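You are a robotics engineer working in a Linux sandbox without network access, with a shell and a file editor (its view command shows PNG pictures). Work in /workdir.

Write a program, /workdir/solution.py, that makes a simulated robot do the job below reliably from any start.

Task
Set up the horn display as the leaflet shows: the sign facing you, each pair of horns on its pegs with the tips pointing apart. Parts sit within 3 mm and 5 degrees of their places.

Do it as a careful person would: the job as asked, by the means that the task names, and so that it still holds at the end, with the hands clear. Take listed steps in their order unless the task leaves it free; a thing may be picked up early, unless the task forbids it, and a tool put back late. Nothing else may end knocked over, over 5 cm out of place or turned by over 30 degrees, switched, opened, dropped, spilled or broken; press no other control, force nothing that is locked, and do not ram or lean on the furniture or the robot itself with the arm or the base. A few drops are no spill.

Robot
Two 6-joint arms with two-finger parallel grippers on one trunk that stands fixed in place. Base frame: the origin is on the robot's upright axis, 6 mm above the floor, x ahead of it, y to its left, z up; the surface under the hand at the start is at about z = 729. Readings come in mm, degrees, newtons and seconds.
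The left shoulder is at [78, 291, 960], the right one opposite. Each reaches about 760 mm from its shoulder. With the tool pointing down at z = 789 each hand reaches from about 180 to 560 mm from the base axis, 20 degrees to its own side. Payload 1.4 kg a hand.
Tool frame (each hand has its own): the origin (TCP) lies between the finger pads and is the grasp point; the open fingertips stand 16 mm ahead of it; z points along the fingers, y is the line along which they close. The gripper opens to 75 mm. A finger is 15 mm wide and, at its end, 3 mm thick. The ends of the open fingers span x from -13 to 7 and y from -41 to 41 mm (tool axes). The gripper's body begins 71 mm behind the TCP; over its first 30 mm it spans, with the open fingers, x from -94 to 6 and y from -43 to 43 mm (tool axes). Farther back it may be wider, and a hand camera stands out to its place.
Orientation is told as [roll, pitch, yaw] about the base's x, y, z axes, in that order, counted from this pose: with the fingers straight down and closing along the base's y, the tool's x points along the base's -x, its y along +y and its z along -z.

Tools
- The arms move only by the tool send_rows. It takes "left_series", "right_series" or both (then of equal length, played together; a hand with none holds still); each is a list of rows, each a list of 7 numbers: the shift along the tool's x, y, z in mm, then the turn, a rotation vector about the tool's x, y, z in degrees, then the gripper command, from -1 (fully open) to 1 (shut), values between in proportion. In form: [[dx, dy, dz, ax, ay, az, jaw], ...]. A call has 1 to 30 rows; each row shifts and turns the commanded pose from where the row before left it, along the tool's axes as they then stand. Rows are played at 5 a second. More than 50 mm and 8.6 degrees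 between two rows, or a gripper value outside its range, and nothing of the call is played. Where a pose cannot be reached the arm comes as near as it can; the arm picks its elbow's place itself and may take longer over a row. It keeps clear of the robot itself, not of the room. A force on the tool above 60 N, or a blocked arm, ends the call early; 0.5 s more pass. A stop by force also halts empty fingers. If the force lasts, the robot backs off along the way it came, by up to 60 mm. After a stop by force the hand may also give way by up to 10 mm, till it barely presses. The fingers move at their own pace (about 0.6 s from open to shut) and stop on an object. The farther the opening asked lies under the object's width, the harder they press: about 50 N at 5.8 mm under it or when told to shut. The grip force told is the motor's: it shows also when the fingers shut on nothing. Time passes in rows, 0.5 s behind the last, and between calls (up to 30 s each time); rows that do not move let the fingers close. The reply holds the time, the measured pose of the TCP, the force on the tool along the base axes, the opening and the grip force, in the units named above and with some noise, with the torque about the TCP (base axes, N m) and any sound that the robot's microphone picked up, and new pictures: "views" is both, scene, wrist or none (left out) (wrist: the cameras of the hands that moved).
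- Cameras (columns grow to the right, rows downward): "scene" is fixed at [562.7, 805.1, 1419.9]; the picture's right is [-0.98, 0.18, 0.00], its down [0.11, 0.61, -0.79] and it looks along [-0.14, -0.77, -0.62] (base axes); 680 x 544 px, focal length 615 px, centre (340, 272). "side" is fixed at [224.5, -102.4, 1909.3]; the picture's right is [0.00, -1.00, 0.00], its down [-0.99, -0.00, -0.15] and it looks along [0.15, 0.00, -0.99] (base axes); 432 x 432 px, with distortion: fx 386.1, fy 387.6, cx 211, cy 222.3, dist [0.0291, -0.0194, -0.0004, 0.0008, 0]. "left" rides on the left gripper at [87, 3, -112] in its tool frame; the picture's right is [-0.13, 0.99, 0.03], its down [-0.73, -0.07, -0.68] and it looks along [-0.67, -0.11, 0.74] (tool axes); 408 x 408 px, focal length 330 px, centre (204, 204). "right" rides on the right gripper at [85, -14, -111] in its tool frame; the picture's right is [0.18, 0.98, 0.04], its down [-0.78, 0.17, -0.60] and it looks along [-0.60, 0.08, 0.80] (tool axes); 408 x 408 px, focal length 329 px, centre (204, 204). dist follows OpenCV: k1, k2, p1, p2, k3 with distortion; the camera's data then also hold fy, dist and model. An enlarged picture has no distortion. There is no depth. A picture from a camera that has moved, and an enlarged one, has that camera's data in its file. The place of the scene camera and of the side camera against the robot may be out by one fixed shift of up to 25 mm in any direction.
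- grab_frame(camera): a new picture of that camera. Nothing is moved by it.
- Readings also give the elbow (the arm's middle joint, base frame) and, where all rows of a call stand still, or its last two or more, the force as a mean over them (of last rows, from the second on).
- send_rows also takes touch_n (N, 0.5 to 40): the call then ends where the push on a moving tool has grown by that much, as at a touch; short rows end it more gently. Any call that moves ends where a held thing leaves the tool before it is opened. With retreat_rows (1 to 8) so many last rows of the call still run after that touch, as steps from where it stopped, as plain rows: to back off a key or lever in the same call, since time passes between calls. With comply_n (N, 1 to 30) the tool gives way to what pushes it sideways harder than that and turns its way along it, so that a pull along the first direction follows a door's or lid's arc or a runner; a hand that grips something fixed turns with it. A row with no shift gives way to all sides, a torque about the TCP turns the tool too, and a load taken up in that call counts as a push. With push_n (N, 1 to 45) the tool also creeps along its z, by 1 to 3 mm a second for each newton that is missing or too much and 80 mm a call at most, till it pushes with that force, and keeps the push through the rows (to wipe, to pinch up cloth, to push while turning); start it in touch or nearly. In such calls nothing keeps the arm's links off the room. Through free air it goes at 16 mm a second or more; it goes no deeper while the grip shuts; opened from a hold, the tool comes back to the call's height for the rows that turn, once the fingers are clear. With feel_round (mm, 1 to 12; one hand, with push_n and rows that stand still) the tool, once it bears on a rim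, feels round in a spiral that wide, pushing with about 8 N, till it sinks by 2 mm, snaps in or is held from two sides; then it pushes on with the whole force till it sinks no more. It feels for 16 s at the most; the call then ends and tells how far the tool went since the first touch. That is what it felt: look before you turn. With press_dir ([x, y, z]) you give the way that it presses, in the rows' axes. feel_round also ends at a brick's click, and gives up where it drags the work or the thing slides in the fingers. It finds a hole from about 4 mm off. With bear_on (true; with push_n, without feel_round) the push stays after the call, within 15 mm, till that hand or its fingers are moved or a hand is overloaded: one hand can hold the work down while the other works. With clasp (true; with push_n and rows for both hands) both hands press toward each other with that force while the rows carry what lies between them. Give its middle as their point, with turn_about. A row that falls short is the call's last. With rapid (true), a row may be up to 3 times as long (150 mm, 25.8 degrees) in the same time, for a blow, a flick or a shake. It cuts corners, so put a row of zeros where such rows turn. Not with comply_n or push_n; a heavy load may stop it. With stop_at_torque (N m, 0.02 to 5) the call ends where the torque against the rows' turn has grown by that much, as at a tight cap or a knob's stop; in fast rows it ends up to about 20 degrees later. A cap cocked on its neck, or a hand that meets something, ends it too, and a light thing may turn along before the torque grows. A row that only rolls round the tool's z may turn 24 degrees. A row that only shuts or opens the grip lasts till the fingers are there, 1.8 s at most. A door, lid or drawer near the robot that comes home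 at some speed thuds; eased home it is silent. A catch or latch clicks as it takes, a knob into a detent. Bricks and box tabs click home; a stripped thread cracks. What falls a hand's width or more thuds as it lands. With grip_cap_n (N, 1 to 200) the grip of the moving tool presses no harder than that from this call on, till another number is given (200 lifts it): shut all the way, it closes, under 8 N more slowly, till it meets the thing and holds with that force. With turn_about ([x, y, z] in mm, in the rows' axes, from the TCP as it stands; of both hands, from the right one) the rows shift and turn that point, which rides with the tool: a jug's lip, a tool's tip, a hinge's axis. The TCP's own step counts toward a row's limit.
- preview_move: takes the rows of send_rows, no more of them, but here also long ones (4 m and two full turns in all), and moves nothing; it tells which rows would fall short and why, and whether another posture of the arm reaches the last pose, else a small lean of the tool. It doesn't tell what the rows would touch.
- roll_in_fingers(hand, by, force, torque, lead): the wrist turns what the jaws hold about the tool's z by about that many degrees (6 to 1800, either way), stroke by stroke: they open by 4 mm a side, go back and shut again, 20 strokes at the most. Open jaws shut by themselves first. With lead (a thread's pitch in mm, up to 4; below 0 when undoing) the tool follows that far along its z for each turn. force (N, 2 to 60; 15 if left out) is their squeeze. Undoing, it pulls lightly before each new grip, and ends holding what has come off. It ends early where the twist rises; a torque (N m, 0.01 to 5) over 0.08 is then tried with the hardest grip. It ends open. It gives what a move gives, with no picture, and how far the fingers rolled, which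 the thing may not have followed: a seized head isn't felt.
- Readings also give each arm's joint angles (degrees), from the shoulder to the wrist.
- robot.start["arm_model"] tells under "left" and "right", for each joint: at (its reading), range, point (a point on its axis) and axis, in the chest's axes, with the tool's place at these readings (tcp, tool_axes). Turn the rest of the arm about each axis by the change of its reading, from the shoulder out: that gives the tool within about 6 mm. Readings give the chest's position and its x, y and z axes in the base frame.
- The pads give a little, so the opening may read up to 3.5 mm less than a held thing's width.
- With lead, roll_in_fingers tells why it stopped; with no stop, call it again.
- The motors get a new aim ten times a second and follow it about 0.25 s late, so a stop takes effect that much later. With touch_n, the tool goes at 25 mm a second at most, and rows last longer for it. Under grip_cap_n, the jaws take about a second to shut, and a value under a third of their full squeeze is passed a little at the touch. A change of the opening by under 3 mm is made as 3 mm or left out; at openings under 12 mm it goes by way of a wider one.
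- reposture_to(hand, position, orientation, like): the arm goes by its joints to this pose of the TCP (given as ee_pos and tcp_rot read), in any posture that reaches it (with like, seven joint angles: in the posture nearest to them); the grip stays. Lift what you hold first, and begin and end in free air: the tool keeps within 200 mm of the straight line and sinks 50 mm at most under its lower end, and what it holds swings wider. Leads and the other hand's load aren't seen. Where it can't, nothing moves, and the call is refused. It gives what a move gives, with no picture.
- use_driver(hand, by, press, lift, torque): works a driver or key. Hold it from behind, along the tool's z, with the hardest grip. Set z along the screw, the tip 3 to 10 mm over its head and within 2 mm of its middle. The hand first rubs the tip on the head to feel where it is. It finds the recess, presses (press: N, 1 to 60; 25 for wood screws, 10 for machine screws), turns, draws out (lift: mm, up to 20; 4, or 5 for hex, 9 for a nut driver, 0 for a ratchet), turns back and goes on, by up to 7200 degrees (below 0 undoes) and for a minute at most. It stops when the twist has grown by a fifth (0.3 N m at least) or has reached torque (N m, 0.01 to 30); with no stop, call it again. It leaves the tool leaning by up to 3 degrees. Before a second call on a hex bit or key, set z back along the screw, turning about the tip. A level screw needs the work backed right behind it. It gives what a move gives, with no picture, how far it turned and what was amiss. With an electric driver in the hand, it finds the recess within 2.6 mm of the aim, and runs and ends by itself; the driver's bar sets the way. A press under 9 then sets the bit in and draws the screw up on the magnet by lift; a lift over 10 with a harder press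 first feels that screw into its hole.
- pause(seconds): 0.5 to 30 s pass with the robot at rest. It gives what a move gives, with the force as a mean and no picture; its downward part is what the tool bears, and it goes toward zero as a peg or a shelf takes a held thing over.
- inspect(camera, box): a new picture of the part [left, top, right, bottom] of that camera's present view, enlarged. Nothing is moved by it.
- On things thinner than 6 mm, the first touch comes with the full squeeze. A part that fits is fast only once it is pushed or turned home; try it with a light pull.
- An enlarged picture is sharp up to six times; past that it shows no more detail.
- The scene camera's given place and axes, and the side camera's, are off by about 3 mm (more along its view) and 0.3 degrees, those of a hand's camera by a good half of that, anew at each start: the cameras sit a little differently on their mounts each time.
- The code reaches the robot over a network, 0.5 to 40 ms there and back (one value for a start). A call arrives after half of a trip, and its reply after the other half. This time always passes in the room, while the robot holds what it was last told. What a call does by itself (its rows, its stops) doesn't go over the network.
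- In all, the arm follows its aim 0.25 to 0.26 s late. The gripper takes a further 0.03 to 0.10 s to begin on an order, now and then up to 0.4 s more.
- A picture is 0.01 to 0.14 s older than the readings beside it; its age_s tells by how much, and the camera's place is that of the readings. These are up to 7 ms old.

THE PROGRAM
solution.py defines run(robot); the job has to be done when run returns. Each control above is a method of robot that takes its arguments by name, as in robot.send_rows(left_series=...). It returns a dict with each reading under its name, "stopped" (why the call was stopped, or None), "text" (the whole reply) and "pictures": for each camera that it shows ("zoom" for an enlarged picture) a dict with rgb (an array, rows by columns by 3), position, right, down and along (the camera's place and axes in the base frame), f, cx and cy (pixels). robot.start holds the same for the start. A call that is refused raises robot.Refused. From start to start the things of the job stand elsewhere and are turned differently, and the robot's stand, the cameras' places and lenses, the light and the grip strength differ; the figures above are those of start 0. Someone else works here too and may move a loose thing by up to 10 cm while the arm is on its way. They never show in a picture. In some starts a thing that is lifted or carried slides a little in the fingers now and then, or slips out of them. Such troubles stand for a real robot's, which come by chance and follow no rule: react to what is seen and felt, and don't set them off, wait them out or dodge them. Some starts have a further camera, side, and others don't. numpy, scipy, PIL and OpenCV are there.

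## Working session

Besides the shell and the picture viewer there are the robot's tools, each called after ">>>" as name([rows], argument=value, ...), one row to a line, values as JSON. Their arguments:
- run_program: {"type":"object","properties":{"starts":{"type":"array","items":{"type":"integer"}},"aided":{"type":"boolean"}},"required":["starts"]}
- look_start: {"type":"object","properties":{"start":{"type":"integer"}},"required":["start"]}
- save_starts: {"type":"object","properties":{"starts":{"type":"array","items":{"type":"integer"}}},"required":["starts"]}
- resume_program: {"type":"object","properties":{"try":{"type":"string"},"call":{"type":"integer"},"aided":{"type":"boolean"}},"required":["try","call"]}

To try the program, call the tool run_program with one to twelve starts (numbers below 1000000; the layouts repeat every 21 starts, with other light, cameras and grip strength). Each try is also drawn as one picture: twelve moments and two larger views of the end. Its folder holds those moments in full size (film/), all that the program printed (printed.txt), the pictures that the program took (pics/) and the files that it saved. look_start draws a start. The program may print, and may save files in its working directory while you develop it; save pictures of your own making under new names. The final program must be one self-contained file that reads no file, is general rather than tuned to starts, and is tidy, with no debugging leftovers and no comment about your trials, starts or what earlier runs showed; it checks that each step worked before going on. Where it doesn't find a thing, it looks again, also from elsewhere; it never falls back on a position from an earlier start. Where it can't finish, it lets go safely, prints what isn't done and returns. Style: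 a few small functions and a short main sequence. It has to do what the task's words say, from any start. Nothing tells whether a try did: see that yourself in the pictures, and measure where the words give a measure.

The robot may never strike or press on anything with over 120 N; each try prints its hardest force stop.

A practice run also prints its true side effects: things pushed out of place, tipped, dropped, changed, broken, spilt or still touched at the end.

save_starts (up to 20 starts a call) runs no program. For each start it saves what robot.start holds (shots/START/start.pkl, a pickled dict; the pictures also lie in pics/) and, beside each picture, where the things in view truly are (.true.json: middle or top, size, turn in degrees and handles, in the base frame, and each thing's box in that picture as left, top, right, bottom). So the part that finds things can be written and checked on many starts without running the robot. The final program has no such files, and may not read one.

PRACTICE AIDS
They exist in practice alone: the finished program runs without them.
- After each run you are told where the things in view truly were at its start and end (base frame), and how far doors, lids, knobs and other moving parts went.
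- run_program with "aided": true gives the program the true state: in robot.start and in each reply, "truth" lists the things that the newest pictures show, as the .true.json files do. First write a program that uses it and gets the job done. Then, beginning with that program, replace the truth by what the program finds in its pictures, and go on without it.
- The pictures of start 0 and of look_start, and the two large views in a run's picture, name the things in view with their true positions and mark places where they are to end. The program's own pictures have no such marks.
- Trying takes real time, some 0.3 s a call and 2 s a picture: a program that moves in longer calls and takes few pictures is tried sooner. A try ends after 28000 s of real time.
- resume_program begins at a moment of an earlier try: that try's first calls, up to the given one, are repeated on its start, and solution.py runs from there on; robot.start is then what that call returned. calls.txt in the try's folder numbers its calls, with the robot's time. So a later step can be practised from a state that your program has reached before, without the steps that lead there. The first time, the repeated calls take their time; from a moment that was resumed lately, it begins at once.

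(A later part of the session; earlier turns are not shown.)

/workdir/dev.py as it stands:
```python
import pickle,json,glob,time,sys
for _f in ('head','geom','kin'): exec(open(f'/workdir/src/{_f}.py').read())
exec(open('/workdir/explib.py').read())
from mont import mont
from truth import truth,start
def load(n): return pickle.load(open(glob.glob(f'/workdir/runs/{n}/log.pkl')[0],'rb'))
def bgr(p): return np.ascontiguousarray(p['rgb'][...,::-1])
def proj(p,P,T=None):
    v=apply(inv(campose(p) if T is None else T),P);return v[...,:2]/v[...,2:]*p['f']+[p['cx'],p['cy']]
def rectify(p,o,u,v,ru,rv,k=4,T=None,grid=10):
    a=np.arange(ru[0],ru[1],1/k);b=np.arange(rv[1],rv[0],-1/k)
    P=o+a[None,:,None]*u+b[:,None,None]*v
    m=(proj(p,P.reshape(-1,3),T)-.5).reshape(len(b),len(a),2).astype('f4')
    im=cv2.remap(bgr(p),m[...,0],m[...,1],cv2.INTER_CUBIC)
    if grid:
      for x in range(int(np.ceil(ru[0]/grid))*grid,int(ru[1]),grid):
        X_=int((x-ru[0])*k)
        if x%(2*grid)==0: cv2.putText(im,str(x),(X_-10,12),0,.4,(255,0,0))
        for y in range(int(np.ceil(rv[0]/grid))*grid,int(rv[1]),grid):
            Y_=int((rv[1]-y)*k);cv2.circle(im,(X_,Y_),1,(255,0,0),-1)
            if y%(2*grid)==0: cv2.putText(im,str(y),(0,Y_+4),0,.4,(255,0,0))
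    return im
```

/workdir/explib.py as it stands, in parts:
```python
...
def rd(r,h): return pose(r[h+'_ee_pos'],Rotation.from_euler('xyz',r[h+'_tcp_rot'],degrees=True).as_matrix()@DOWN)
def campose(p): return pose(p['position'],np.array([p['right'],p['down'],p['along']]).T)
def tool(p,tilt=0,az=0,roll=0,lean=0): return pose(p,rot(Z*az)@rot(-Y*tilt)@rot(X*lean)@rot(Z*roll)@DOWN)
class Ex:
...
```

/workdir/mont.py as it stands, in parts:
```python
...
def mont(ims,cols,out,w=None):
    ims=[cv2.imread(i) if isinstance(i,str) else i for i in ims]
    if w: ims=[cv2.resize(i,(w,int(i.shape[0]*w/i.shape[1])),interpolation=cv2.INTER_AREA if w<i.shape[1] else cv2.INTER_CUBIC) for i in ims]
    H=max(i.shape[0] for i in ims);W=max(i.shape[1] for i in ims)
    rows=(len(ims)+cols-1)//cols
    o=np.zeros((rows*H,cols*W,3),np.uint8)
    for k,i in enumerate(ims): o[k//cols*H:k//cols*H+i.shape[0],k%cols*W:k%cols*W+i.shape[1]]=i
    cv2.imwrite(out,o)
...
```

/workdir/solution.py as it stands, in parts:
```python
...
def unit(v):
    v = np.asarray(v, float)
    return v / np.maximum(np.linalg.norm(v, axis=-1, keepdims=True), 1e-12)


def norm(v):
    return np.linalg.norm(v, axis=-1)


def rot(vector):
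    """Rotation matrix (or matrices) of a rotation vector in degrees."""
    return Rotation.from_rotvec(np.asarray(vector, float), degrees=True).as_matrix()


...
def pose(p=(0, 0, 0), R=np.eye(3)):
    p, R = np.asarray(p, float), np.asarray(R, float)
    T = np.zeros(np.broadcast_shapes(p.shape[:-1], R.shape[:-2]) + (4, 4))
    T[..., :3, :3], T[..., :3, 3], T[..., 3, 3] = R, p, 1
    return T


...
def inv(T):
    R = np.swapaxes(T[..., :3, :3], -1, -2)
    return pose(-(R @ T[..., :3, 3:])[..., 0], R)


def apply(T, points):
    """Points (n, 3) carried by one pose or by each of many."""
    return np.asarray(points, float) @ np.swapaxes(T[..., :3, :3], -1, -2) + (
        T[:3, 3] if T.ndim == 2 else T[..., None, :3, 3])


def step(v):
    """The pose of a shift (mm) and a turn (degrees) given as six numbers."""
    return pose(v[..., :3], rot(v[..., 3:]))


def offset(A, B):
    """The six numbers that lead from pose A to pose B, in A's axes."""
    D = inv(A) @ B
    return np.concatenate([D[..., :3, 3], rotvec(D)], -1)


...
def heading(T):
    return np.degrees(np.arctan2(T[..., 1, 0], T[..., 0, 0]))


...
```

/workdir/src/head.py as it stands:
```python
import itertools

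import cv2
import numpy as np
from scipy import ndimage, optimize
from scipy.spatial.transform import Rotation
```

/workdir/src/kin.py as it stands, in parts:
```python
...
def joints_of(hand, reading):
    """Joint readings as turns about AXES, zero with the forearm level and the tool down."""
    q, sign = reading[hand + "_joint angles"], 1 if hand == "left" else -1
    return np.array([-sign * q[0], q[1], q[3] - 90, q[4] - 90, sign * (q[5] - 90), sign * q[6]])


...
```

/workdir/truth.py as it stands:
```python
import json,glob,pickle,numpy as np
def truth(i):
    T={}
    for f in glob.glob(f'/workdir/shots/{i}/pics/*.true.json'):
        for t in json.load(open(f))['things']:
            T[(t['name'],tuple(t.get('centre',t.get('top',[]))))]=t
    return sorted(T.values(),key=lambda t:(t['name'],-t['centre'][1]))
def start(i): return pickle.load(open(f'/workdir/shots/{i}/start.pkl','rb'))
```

View /workdir/tmp/m.jpg

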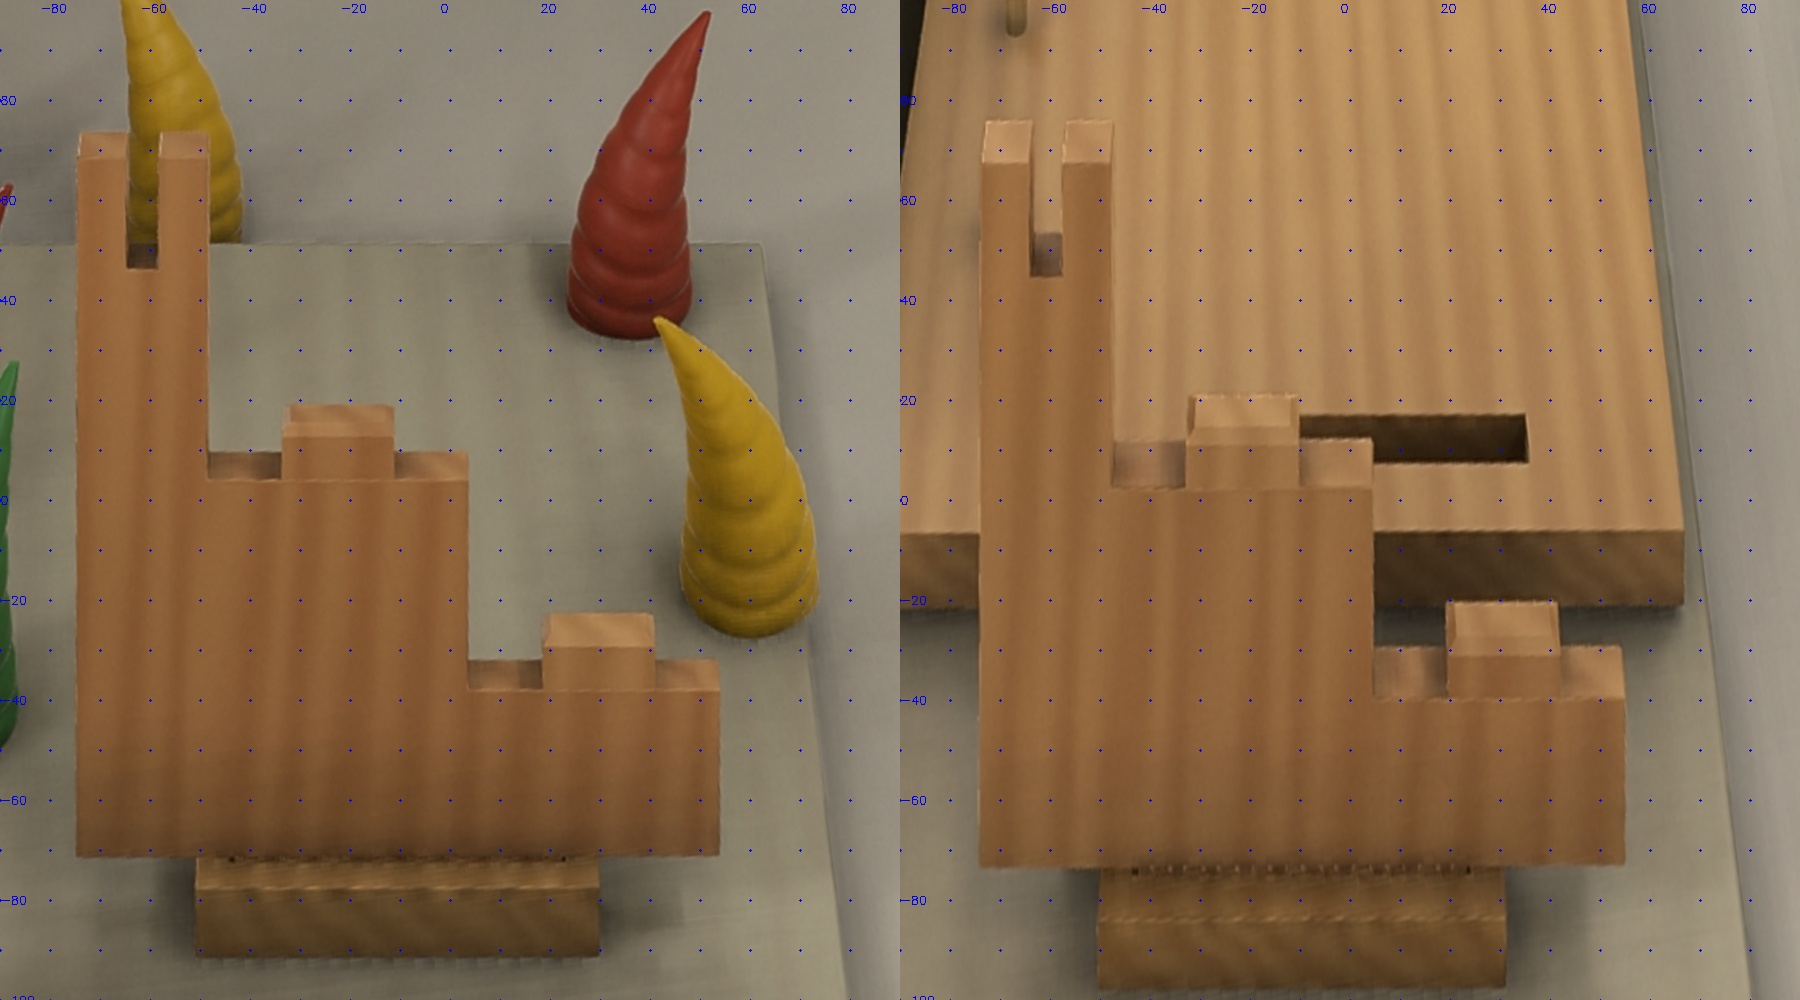

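View /workdir/tmp/m2.jpg

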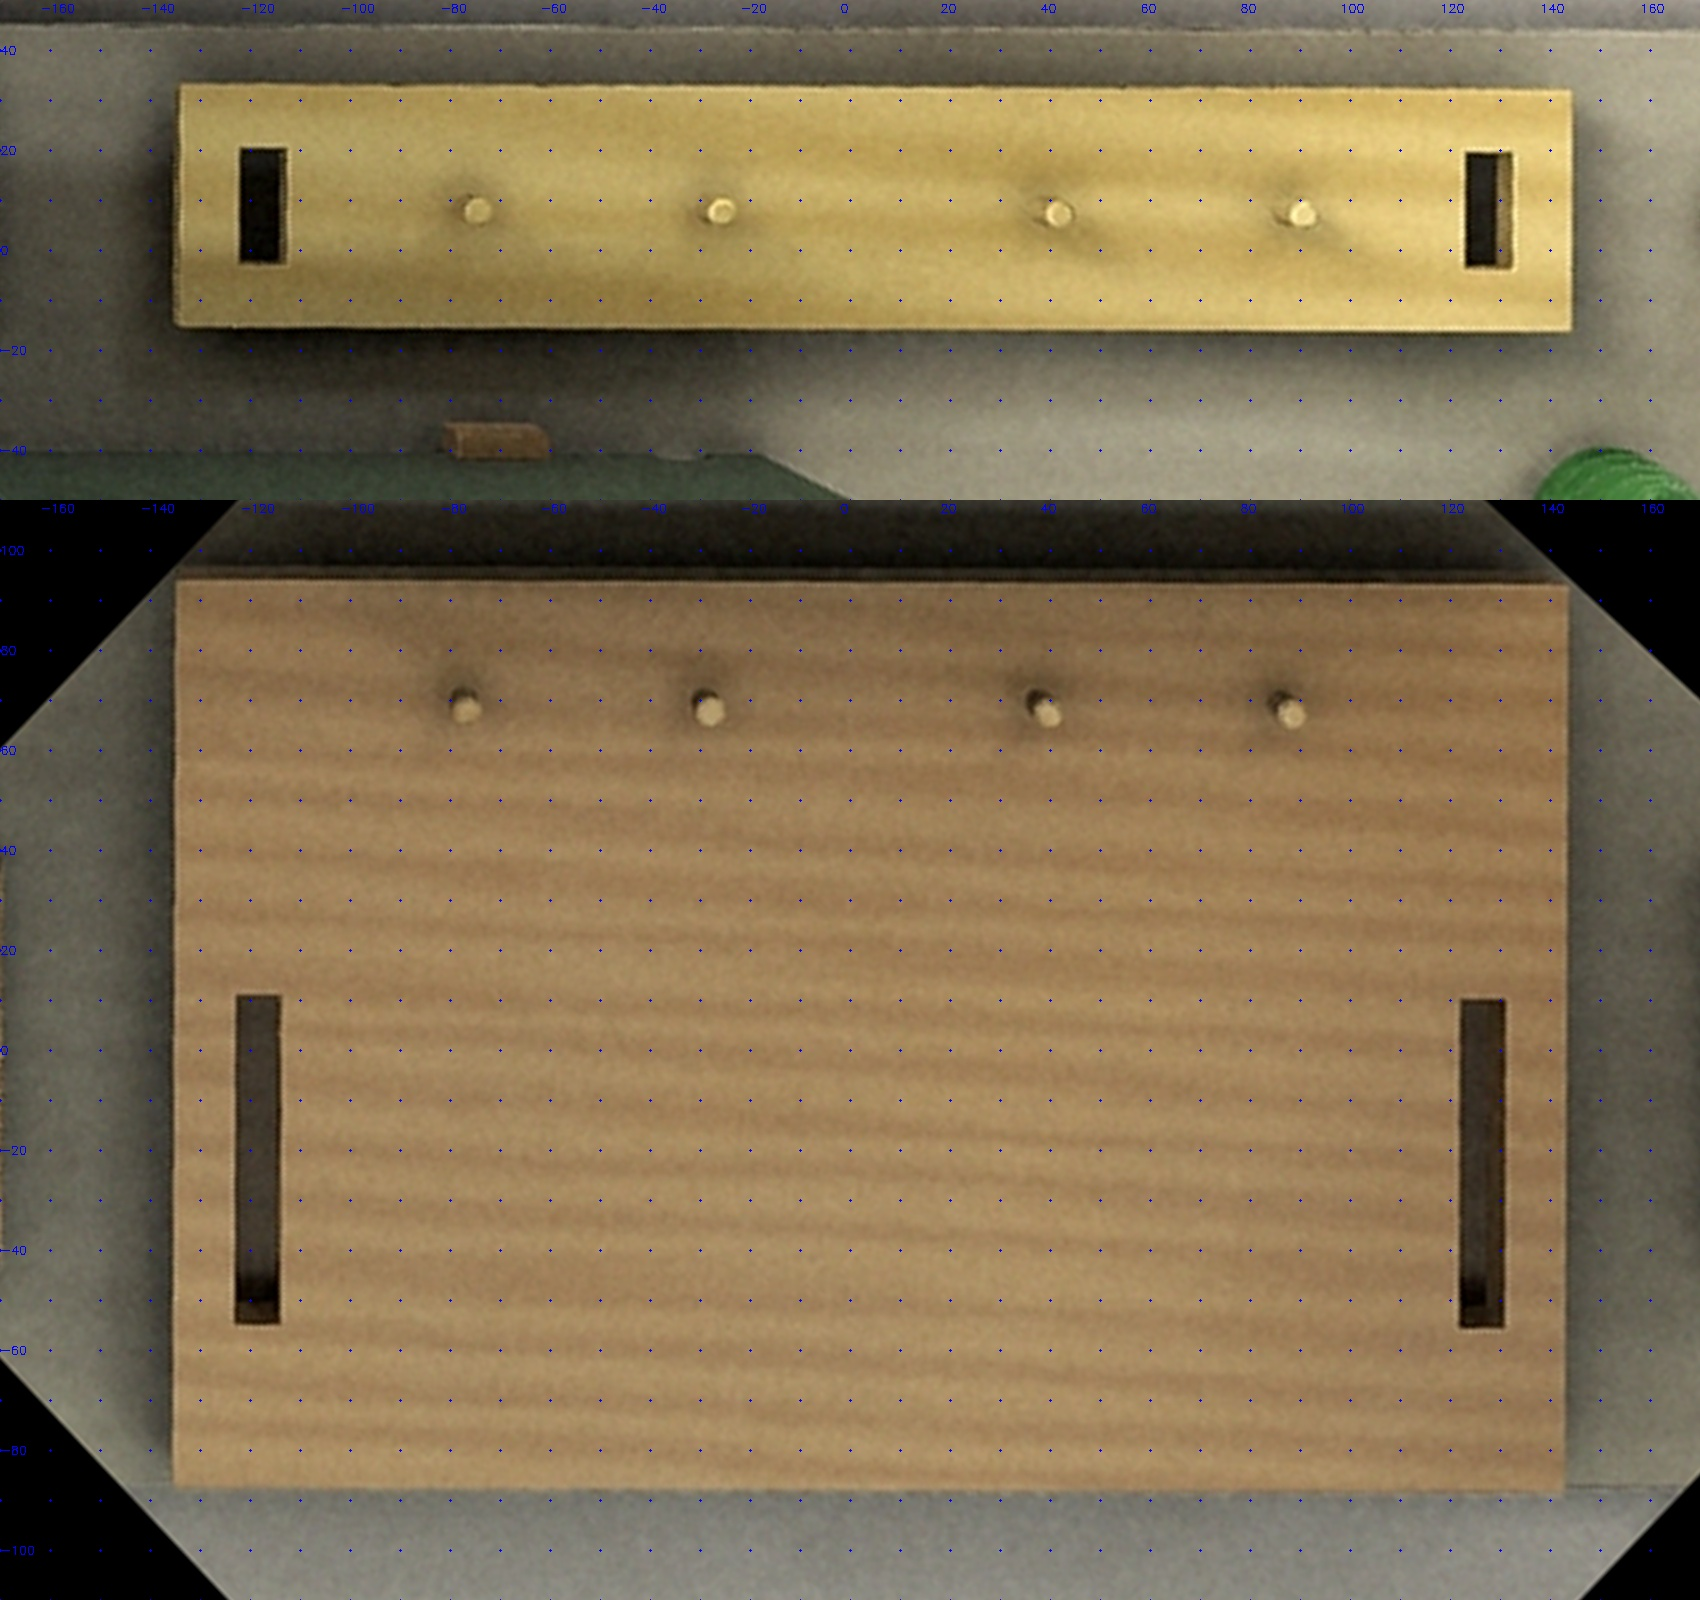

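```bash
cd /workdir
cat > src/shapes.py <<'E'
# ---------------------------------------------------------------- shapes
class Shape:
    """A rigid body: convex blocks, sharp edges (point, direction) and round bodies (rings)."""

    def __init__(self, blocks, edges=(), rings=()):
        self.blocks = [np.asarray(b, float) for b in blocks]
        self.edges = np.reshape(edges, (-1, 6))
        self.rings = np.reshape(rings, (-1, 11))
        self.corners = np.vstack(self.blocks)
        self.middle = (self.corners.min(0) + self.corners.max(0)) / 2
        self.radius = norm(self.corners - self.middle).max()
        planes = [np.unique(ConvexHull(b).equations.round(4), axis=0) for b in self.blocks]
        most = max(map(len, planes))
        self.planes = np.array([np.resize(p, (most, 4)) for p in planes], np.float32)

    def __add__(self, other):
        return Shape(self.blocks + other.blocks, np.vstack([self.edges, other.edges]),
                     np.vstack([self.rings, other.rings]))

    def scaled(self, k):
        return Shape([b * k for b in self.blocks], self.edges * [k, k, k, 1, 1, 1],
                     self.rings * ([k] * 4 + [1] * 7))

    def outline(self, eye):
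        """Points and directions of the edges and of the round bodies' contours, seen from eye."""
        if not len(self.rings):
            return self.edges
        centre, radius, axis, ahead, slope = np.split(self.rings, [3, 4, 7, 10], 1)
        sight = eye - centre
        u = unit(np.cross(axis, sight))
        v = np.cross(u, axis)
        height = (sight * axis).sum(1, keepdims=True) / (ahead * axis).sum(1, keepdims=True)
        flat = sight - height * ahead
        a, b = (flat * v).sum(1, keepdims=True), (flat * u).sum(1, keepdims=True)
        cos = (radius + height * slope) / np.hypot(a, b)
        found = [self.edges]
        for sign in (-1, 1):
            angle = np.arctan2(b, a) + sign * np.arccos(np.clip(cos, -1, 1))
            out = np.cos(angle) * v + np.sin(angle) * u
            found.append(np.hstack([centre + radius * out, unit(ahead + slope * out)])[abs(cos[:, 0]) < 1])
        return np.vstack(found)

    def hides(self, eye, points, grow):
        """Which points the body, grown by so many mm, hides from eye."""
        rays = points - eye
        along = np.clip(rays @ (self.middle - eye) / (rays * rays).sum(1), 0, 1)
        hidden = norm(eye + along[:, None] * rays - self.middle) < self.radius + 2 * abs(grow)
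        if hidden.any():
            normals = self.planes[..., :3]
            gap = (grow - self.planes[..., 3] - normals @ eye).astype(np.float32)[..., None]
            rate = normals @ rays[hidden].T.astype(np.float32) + np.float32(1e-6)
            with np.errstate(divide="ignore", invalid="ignore"):
                t = gap / rate
            enter, leave = np.where(rate < 0, t, 0).max(1), np.where(rate >= 0, t, 1).min(1)
            hidden[hidden] = (np.maximum(enter, 0) < np.minimum(leave, 1)).any(0)
        return hidden

    def distance(self, points):
        """A lower bound of the points' distance from the body, negative inside."""
        return (self.planes[..., :3] @ points.T + self.planes[..., 3:]).max(1).min(0)


def box(x, y, z):
    return np.array(list(itertools.product(x, y, z)), float)


def line(a, b, spacing=4.0):
    a, b = np.asarray(a, float), np.asarray(b, float)
    n = int(max(2, min(norm(b - a) / spacing * 2, 6 * np.sqrt(norm(b - a)) / spacing)))
    return np.hstack([a + np.outer((np.arange(n) + 0.5) / n, b - a), np.tile(unit(b - a), (n, 1))])


def loop(corners, spacing=4.0):
    return np.vstack([line(a, b, spacing) for a, b in zip(corners, np.roll(corners, -1, 0))])


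def prism(polygon, axis, low, high):
    """The edges of a polygon drawn out along an axis."""
    near, far = (np.insert(np.array(polygon, float), axis, level, 1) for level in (low, high))
    return np.vstack([loop(near), loop(far)] + [line(a, b) for a, b in zip(near, far)])


def rectangle(x, y):
    return [(x[0], y[0]), (x[1], y[0]), (x[1], y[1]), (x[0], y[1])]


def circle(centre, radius, n, axis=Z):
    angle = np.arange(n)[:, None] * 2 * np.pi / n
    u = unit(np.cross(Y, axis))
    out, along = np.cos(angle) * u + np.sin(angle) * Y, np.cos(angle) * Y - np.sin(angle) * u
    return np.hstack([centre + radius * out, along])


def tube(centres, radii):
    """Level rings round a centre line: centre, radius, axis, run of the line, taper."""
    run = np.gradient(centres, axis=0)
    return np.column_stack([centres, radii, np.tile(Z, (len(radii), 1)), unit(run),
                            np.gradient(radii) / norm(run)])


def span(middle, size):
    return middle - size / 2, middle + size / 2


# The kit's proportions in mm; the common scale of a kit is measured.
LENGTH, BASE_DEPTH, BASE_HEIGHT = 288.0, 187.6, 14.3
SLOT_X, SLOT_Y, SIDE_THICK = 26.3, 126.5, 8.75
ROW_X, STEP_Z, PEG_Y = (-68.5, -15.1, 38.5), (34.7, 77.8), (84.4, 34.3, -34.3, -84.4)
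SHELF_WIDTH, SHELF_THICK, PEG_HEIGHT, PEG_RADIUS = 50.0, 10.0, 10.1, 2.7
NOTCH_X, NOTCH_Z, POST_TOP = 52.6, 121.6, 144.2
SIGN_THICK, SIGN_HEIGHT, SIGN_CUT = 6.0, 72.0, 7.0


def pegs(x):
    rims = [circle((x, y, PEG_HEIGHT), PEG_RADIUS, 6) for y in PEG_Y]
    rings = [tube(np.array([(x, y, z) for z in (2.5, 5, 7.5)]), np.full(3, PEG_RADIUS)) for y in PEG_Y]
    return Shape([np.vstack([r[:, :3], r[:, :3] * [1, 1, 0]]) for r in rims], np.vstack(rims), np.vstack(rings))


def board(depth, thickness, hole_x, hole_width):
    """A level board with a hole near each end; its frame lies in its top."""
    x, y = span(0, depth), span(0, LENGTH)
    holes = [loop(np.insert(rectangle(hole_x, span(side * SLOT_Y, hole_width)), 2, 0, 1)) for side in (-1, 1)]
    return Shape([box(x, y, (-thickness, 0))], np.vstack([prism(rectangle(x, y), 2, -thickness, 0)] + holes))


def side_shape():
    """The stepped side, post toward +x; its frame lies where its tenon begins."""
    y, end, post, riser, tenon = span(0, SIDE_THICK), 66.27, 39.1, -14.5, span(0, 67.2)
    notch, (low, high), tab = span(NOTCH_X, 6.5), STEP_Z, 9.6
    a, b = (span(x - SLOT_X, 23.0) for x in ROW_X[1:])
    turns = [(-end, 0), (tenon[0], -14.2), (tenon[1], 0), (end, POST_TOP), (notch[1], NOTCH_Z),
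             (notch[0], POST_TOP), (post, high), (b[1], high + tab), (b[0], high), (riser, low),
             (a[1], low + tab), (a[0], low)]
    polygon = [p for (x, z), (_, before) in zip(turns, np.roll(turns, 1, 0)) for p in ((x, before), (x, z))]
    blocks = [(tenon, (-14.2, 5)), ((-end, end), (0, low)), ((riser, end), (0, high)), (a, (0, low + tab)),
              (b, (0, high + tab)), ((post, end), (0, NOTCH_Z)), ((post, notch[0]), (0, POST_TOP)),
              ((notch[1], end), (0, POST_TOP))]
    return Shape([box(x, y, z) for x, z in blocks], prism(polygon, 1, *y))


def sign_shape():
    """The sign, lettering toward -x; its frame lies in the middle of its lower edge."""
    x, y = span(0, SIGN_THICK), span(0, LENGTH)
    cuts = [p for a, b in (span(-SLOT_Y, 9.8), span(SLOT_Y, 9.8))
            for p in ((a, 0), (a, SIGN_CUT), (b, SIGN_CUT), (b, 0))]
    polygon = [(y[0], 0)] + cuts + [(y[1], 0), (y[1], SIGN_HEIGHT), (y[0], SIGN_HEIGHT)]
    blocks = [box(x, y, (SIGN_CUT, SIGN_HEIGHT))] + [
        box(x, (polygon[i][0], polygon[i + 1][0]), (0, SIGN_HEIGHT)) for i in (0, 4, 8)]
    return Shape(blocks, prism(polygon, 0, *x))


def base_shape():
    return board(BASE_DEPTH, BASE_HEIGHT, span(SLOT_X, 68.0), 9.4) + pegs(ROW_X[0])


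def shelf_shape():
    return board(SHELF_WIDTH, SHELF_THICK, span(0, 24.0), 9.9) + pegs(0)


class Frame:
    """Something with a pose, given in its parent's frame or else in the robot's."""

    def __init__(self, T, shape=None, parent=None, kind=""):
        self.T, self.shape, self.parent, self.kind = T, shape, parent, kind

    @property
    def world(self):
        return self.parent.world @ self.T if self.parent else self.T

    def rides_on(self, other):
        return self is other or bool(self.parent and self.parent.rides_on(other))

    def attach(self, parent):
        self.T, self.parent = inv(parent.world) @ self.world if parent else self.world, parent

E
cat > src/vision.py <<'E'
# ---------------------------------------------------------------- measuring in pictures
def camera_pose(picture):
    u, _, v = np.linalg.svd(np.array([picture["right"], picture["down"], picture["along"]]).T)
    return pose(picture["position"], u @ v)


class View:
    """One picture, the frame of its camera, and the robot's parts that may hide things in it."""

    def __init__(self, picture, camera, screens=()):
        self.rgb, self.camera, self.screens = picture["rgb"], camera, list(screens)
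        self.f, self.centre = picture["f"], np.array([picture["cx"], picture["cy"]]) - 0.5
        self.size = np.array(self.rgb.shape[1::-1])

    @property
    def eye(self):
        return self.camera.world[:3, 3]

    def project(self, points):
        v = apply(inv(self.camera.world), points)
        return v[..., :2] / np.maximum(v[..., 2:], 1e-3) * self.f + self.centre

    def rays(self, pixels):
        v = (np.asarray(pixels) - self.centre) / self.f
        return np.concatenate([v, np.ones_like(v[..., :1])], -1) @ self.camera.world[:3, :3].T

    def sees(self, points, things, own=None):
        """Which points lie in the picture with nothing before them."""
        pixels, eye = self.project(points), self.eye
        seen = ((pixels > 2) & (pixels < self.size - 3)).all(1)
        for thing in self.screens + list(things):
            back = inv(thing.world)
            grow = -0.05 if thing is own else 2.0 if thing in self.screens else 0.3
            seen[seen] = ~thing.shape.hides(apply(back, eye), apply(back, points[seen]), grow)
        return seen

    def sample(self, pixels, image=None):
        flat = np.clip(pixels, -9, 9999).astype(np.float32).reshape(-1, 2)
        grid = np.resize(flat, (len(flat) // 1000 + 1, 1000, 2))
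        image = self.rgb if image is None else image
        out = cv2.remap(image, grid, None, cv2.INTER_LINEAR, borderMode=cv2.BORDER_REPLICATE)
        return out.reshape((-1,) + image.shape[2:])[:len(flat)].reshape(pixels.shape[:-1] + image.shape[2:])


CONTRAST = np.array([[0.33, 0.33, 0.33], [1.0, -1.0, 0.0], [0.5, 0.5, -1.0]], np.float32).T


def edge_peaks(view, pixels, normals, reach, keep=5):
    """Offsets and strengths (0 to 1) of the clearest edges along each normal."""
    stride = max(1.0, reach / 40)
    offsets = np.arange(-int(reach / stride) - 3, int(reach / stride) + 4) * stride
    along = normals[:, ::-1] * [1, -1]
    taps = pixels[:, None] + offsets[:, None] * normals[:, None]
    profile = sum(view.sample(taps + along[:, None] * d).astype(np.float32) for d in (-1.5, 0, 1.5)) / 3
    slope = norm(ndimage.gaussian_filter1d(np.log(profile + 25) @ CONTRAST, 0.9, axis=1, order=1))
    before, mid, after = slope[:, 1:-3], slope[:, 2:-2], slope[:, 3:-1]
    peak = np.where((mid > before) & (mid >= after), mid, 0)
    place = offsets[2:-2] + stride * 0.5 * (after - before) / np.maximum(2 * mid - before - after, 1e-6)
    peak[peak < 0.4 * ndimage.maximum_filter1d(peak, 7, axis=1)] = 0
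    best = np.argsort(-peak, 1)[:, :keep]
    peak = np.take_along_axis(peak, best, 1) ** 2
    noise = max(0.012, 3 * np.median(slope)) ** 2
    return np.where(peak > 0, np.take_along_axis(place, best, 1), 0), peak / (peak + noise)


def edge_terms(view, thing, scene, free, wide):
    """For the thing's visible edge points: how they shift with the free frames, and edges nearby."""
    W, C = thing.world, view.camera.world
    local = thing.shape.outline(apply(inv(W), view.eye))
    points = apply(W, local[:, :3])
    seen = view.sees(points, scene if thing in scene else [thing, *scene], thing)
    seen &= norm(np.cross(unit(points - view.eye), local[:, 3:] @ W[:3, :3].T)) > 0.2
    if not seen.any():
        return None
    points = points[seen]
    pixels = view.project(points)
    normals = unit(view.project(points + 0.1 * local[seen, 3:] @ W[:3, :3].T) - pixels)[:, ::-1] * [1, -1]
    per_mm = view.f / ((points - view.eye) @ C[:3, 2])
    pull = np.column_stack([normals, -(normals * (pixels - view.centre)).sum(1) / view.f])
    pull = per_mm[:, None] * pull @ C[:3, :3].T
    columns = []
    for frame, sigma in free.items():
        F = frame.world
        force = pull @ F[:3, :3] * (thing.rides_on(frame) - view.camera.rides_on(frame))
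        columns.append(np.hstack([force, np.radians(np.cross(apply(inv(F), points), force))]) * sigma)
    J = np.hstack(columns)
    reach = min(5 + wide * np.percentile(norm(J), 90), 120)
    return (J, *edge_peaks(view, pixels, normals, reach), np.hypot(0.5, 0.12 * per_mm))


def settle_terms(J, places, strengths, noise, guesses, moved, widths):
    """Draw each guess to the nearest edges; returns the guesses and how well each point then fits."""
    J, places, strengths, noise = (a.astype(np.float32) for a in (J, places.T, strengths.T, noise))
    squares = (J[:, :, None] * J[:, None]).reshape(len(J), -1)
    for width in widths:
        spread = 1.5 * noise + np.float32(width) * norm(J)
        miss = (places[:, None] - guesses.astype(np.float32) @ J.T) / spread
        match = strengths[:, None] * np.exp(-0.5 * np.minimum(miss * miss, 30))
        total = match.sum(0) + 1e-9
        weight = total / (total + 0.3) / spread ** 2 / 2
        aim = (match * places[:, None]).sum(0) / total
        normal = (weight @ squares).reshape(len(guesses), *[J.shape[1]] * 2) + np.eye(J.shape[1])
        guesses = np.linalg.solve(normal, ((weight * aim) @ J - moved)[..., None])[..., 0]
    return guesses, match.max(0)


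def fit(views, things, free, scene=(), tries=24):
    """Move the free frames, each within about its six sigmas, till the things' edges meet the pictures'.

    Returns for each thing the share of its visible edge points that were met, and their number.
    """
    start = {frame: frame.T for frame in free}
    moved = np.zeros(6 * len(free))
    rounds = [(2.5, tries, (0.5, 0.3, 0.2, 0.1, 0.05, 0.02, 0)), (0.3, 1, (0.04, 0.02, 0.01, 0)), (0, 1, (0, 0, 0))]
    for wide, count, widths in rounds:
        terms = [(i, edge_terms(view, thing, scene, free, wide)) for view in views for i, thing in enumerate(things)]
        terms = [(np.full(len(t[0]), i), *t) for i, t in terms if t]
        if not terms:
            return np.zeros((len(things), 2))
        owner, *terms = map(np.concatenate, zip(*terms))
        guesses = np.random.default_rng(0).normal(size=(count, len(moved))) * (np.arange(count) > 0)[:, None]
        guesses, met = settle_terms(*terms, guesses, moved, widths)
        best = np.argmax(met.sum(1) - ((guesses + moved) ** 2).sum(1))
        moved += guesses[best]
        for (frame, sigma), change in zip(free.items(), moved.reshape(-1, 6)):
            frame.T = start[frame] @ step(change * sigma)
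    count = np.bincount(owner, minlength=len(things))
    return np.column_stack([np.bincount(owner, met[best], len(things)) / np.maximum(count, 1), count])


def loose(mm, degrees):
    return np.array([mm] * 3 + [degrees] * 3, float)

E
sed -i 's/^from scipy.spatial.transform/from scipy.spatial import ConvexHull\n&/' src/head.py
sed -i "s/for _f in ('head','geom','kin')/for _f in ('head','geom','kin','shapes','vision')/" dev.py
cat >> dev.py <<'E'
def draw(v,things,scene=(),k=1,g=1):
    im=cv2.resize((255*(v.rgb[...,::-1]/255)**g).astype('u1'),None,fx=k,fy=k,interpolation=cv2.INTER_CUBIC)
    for t in things:
        W=t.world;P=apply(W,t.shape.outline(apply(inv(W),v.eye))[:,:3]);P=P[v.sees(P,scene if t in scene else [t,*scene],t)]
        for u in (v.project(P)+.5)*k-.5: cv2.circle(im,tuple(np.round(u*16).astype(int)),16,(255,255,0),-1,cv2.LINE_AA,4)
    return im
E
cat > t1.py <<'E'
from dev import *
for run in ('006_start4','006_start10','006_start3'):
    D=load(run);L=D['log'];T=D['start']['truth'];s=T[4]['size'][0]/288
    th=[]
    for t in T[:5]:
        c=np.array(t['centre']);R=rot(Z*(t['yaw']+90))
        if 'side' in t['name']: th.append(Frame(pose(c-Z*65*s,R),side_shape().scaled(s)))
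        if 'shelf' in t['name']: th.append(Frame(pose(c,R),shelf_shape().scaled(s)))
        if 'sign' in t['name']: th.append(Frame(pose(c-Z*36*s,R),sign_shape().scaled(s)))
    R=rot(Z*(T[4]['yaw']-90));base=Frame(pose(th[4].T[:3,3]+R@[120*s,0,14*s],R),base_shape().scaled(s))
    cams={c:Frame(camera_pose(D['start']['pictures'][c])) for c in ('scene','side')}
    V=[View(l['pic'],cams[l['cam']]) for l in L[2:14]]
    t0=time.time()
    for c in cams.values():
        T0=c.T;print(fit([v for v in V if v.camera is c],th,{c:loose(12,.3)},th+[base],60).T.round(2).tolist(),offset(T0,c.T))
    print(fit(V,[base],{base:np.array([10,10,1,0,0,2])},th+[base]),time.time()-t0)
    th.append(base)
    print(fit(V,th,{**{t:loose(.4,.4) for t in th},**{c:loose(2,.2) for c in cams.values()}},th,1).T.round(2).tolist(),base.T[:3,3],heading(base.T),time.time()-t0)
    if run=='006_start4': mont([draw(v,th,th) for v in V[:4]+V[6:8]],3,'tmp/m.jpg')
    out=[];ims=[]
    for l in L:
        if l['tag']!='cal': continue
        h=l['cam'];tl=Frame(rd(l['r'],h));cam=Frame(inv(rd(D['start'],h))@camera_pose(D['start']['pictures'][h]),parent=tl)
        fing=Shape([np.vstack([box((-9,7),(g*37.5,g*41),(16,)),box((-70,12),(g*37.5,g*65),(-60,))]) for g in(1,-1)]+[box((-94,10),(-60,60),(-100,-60))])
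        v=View(l['pic'],cam,[Frame(np.eye(4),fing,tl)]);T0=tl.T
        fit([v],th,{tl:loose(5,2.5)},th,100);r=fit([v],th,{tl:loose(3,1)},th,10)
        sc=(r[:,0]*r[:,1]).sum()/r[:,1].sum();q=joints_of(h,l['r'])
        out.append((h,q,T0,tl.T,sc));ims.append(draw(v,th,th))
        if len(out)%5==0:print(h,q,offset(T0,tl.T),'%.2f'%sc)
    if run=='006_start4': mont(ims[::4],5,'tmp/m2.jpg')
    pickle.dump(out,open(f'tmp/{run}.pkl','wb'));print(time.time()-t0,np.sort([o[4] for o in out])[:6].round(2).tolist())
    pickle.dump(([t.T for t in th],{c:f.T for c,f in cams.items()},s),open(f'tmp/{run}_th.pkl','wb'))
E
OMP_NUM_THREADS=1 python3 t1.py
```

```text
[[0.58, 0.61, 0.62, 0.57, 0.57], [954.0, 457.0, 924.0, 689.0, 533.0]] [-8.4 -3.6 -0.3  0.1 -0.1 -0.1]
[[0.48, 0.57, 0.54, 0.72, 0.38], [615.0, 398.0, 653.0, 322.0, 311.0]] [12.1 -1.1  0.9  0.1 -0.1 -0.1]
[[   0.6 1372. ]] 0.4906599521636963
[[0.54, 0.67, 0.59, 0.67, 0.57, 0.74], [1573.0, 853.0, 1573.0, 1008.0, 843.0, 1362.0]] [474.9 -62.  767.1] -9.135495272758783 0.8976757526397705
left [-43.4   4.3   9.8 -31.2   8.2  39.8] [-1.5  7.8  5.7 -1.9  1.9  2.7] 0.57
left [-36.3   6.9   1.8 -33.   -6.1 -12.9] [4.  2.7 4.3 0.3 2.5 2.2] 0.62
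left [-41.   17.3   2.1 -48.9  -4.5  29.8] [ 0.4  9.7  5.  -1.7  2.3  2.2] 0.55
left [-46.7  10.2   2.3 -35.   19.3 -71.9] [ 3.  -4.   8.1  2.5  0.7  3.3] 0.60
right [ 55.1  12.2 -10.7 -15.6 -18.  -67.1] [-2.   5.8  2.2 -1.3 -2.4  3.1] 0.52
right [ 24.9  35.  -26.4 -16.9   6.8  16.9] [-4.9  2.1  5.6  1.9 -1.4  2.4] 0.64
right [ 44.5  39.7 -27.2 -21.7 -21.4  76.3] [-8.2 -1.2  0.3  1.7  1.3  3.2] 0.65
right [-19.  -36.   37.  -20.5  35.3  91.9] [0.2 1.1 0.1 1.3 1.5 1.8] 0.54
4.730170011520386 [0.33, 0.48, 0.5, 0.52, 0.52, 0.52]
[[0.45, 0.51, 0.52, 0.54, 0.49], [743.0, 484.0, 819.0, 364.0, 428.0]] [ 0.5 -8.1  2.4  0.1  0.2  0.1]
[[0.43, 0.57, 0.52, 0.56, 0.57], [466.0, 344.0, 366.0, 297.0, 371.0]] [-8.3 -8.2 -2.1 -0.  -0.1 -0.1]
[[   0.7 1354. ]] 0.3961517810821533
[[0.47, 0.58, 0.54, 0.66, 0.76, 0.67], [1206.0, 830.0, 1184.0, 661.0, 802.0, 1354.0]] [589.4  60.4 775. ] 10.741628883561528 0.7860667705535889
left [-18.8  29.3 -21.3 -22.3  -8.4  87.7] [-2.1 -0.   2.5 -2.3 -2.3  1.5] 0.58
left [-56.   -4.6  13.3 -30.7  31.5  84.8] [-6.7  1.7  0.6 -1.2 -2.   2.6] 0.54
left [-24.   40.3 -34.9 -26.7  -6.5 -18.3] [ 0.6  1.7 -0.2 -1.2  2.4  1.4] 0.54
left [-54.9  -3.8   5.6 -17.9  32.7  46.7] [-6.1  4.8 -0.3 -2.1 -1.   2.5] 0.49
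right [ 29.7  13.2  -4.6 -27.6  13.3 -46.8] [-4.6 -5.9  2.2  1.4  2.6  1.5] 0.49
right [ 51.9   2.   14.7 -42.3  -8.6 -90.4] [-9.8 -8.7  8.   3.3  1.   0.2] 0.50
right [ 19.5  35.7 -28.9 -30.2  10.3  51.8] [ 6.8 -1.1  4.7 -3.1  0.9  1.6] 0.51
right [ 21.4  50.8 -54.9 -18.6  12.1  86. ] [ 6.   6.8  7.3 -3.3 -1.   1.7] 0.50
4.371580362319946 [0.26, 0.34, 0.41, 0.42, 0.43, 0.45]
[[0.54, 0.53, 0.48, 0.53, 0.32], [684.0, 635.0, 1003.0, 494.0, 483.0]] [-11.9   2.2   0.2  -0.   -0.1  -0.1]
[[0.58, 0.48, 0.42, 0.41, 0.71], [278.0, 332.0, 472.0, 379.0, 465.0]] [ 9.6  3.1 -3.8 -0.2 -0.2  0.1]
[[   0.2 1148. ]] 0.45034289360046387
[[0.67, 0.59, 0.6, 0.56, 0.67, 0.42], [1079.0, 966.0, 1469.0, 874.0, 911.0, 1158.0]] [ 454.5 -117.9  765.3] -7.584369005050613 0.8526899814605713
left [-51.9  10.1  -5.7 -15.9   4.7  39.2] [-4.   8.6  1.3 -3.6  1.1  4.1] 0.60
left [-43.2  -3.4  12.1 -35.6  -3.6 -28.1] [ 5.6  7.9  1.4 -0.3  3.3  3.6] 0.51
left [-25.5  22.7 -12.4 -15.2 -24.  -39.2] [ 2.3  6.1 -1.6 -0.1  3.1  2.8] 0.49
left [-70.4  15.9   4.9 -46.7  29.8  93.2] [-4.9  8.6  7.5 -2.7 -1.7  5.6] 0.49
right [ 56.2  -6.8   7.4 -21.9 -22.6 -46.4] [-3.5 -4.2  5.4  1.1  1.2  2.2] 0.50
right [ 12.5  20.  -14.2 -18.9  13.8  59.1] [ 3.2 -2.3  5.8 -1.5  0.2  2.9] 0.52
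right [ -8.9  -3.7  19.5 -35.5  27.3  99.1] [ 0.6  1.5  2.4 -0.8 -0.1  3.5] 0.52
right [ 33.7  -5.8  21.4 -34.2  -5.4 -89.4] [-6.8 -0.2  4.   1.5  0.3  2.4] 0.53
4.4124884605407715 [0.46, 0.46, 0.47, 0.47, 0.48, 0.48]
```

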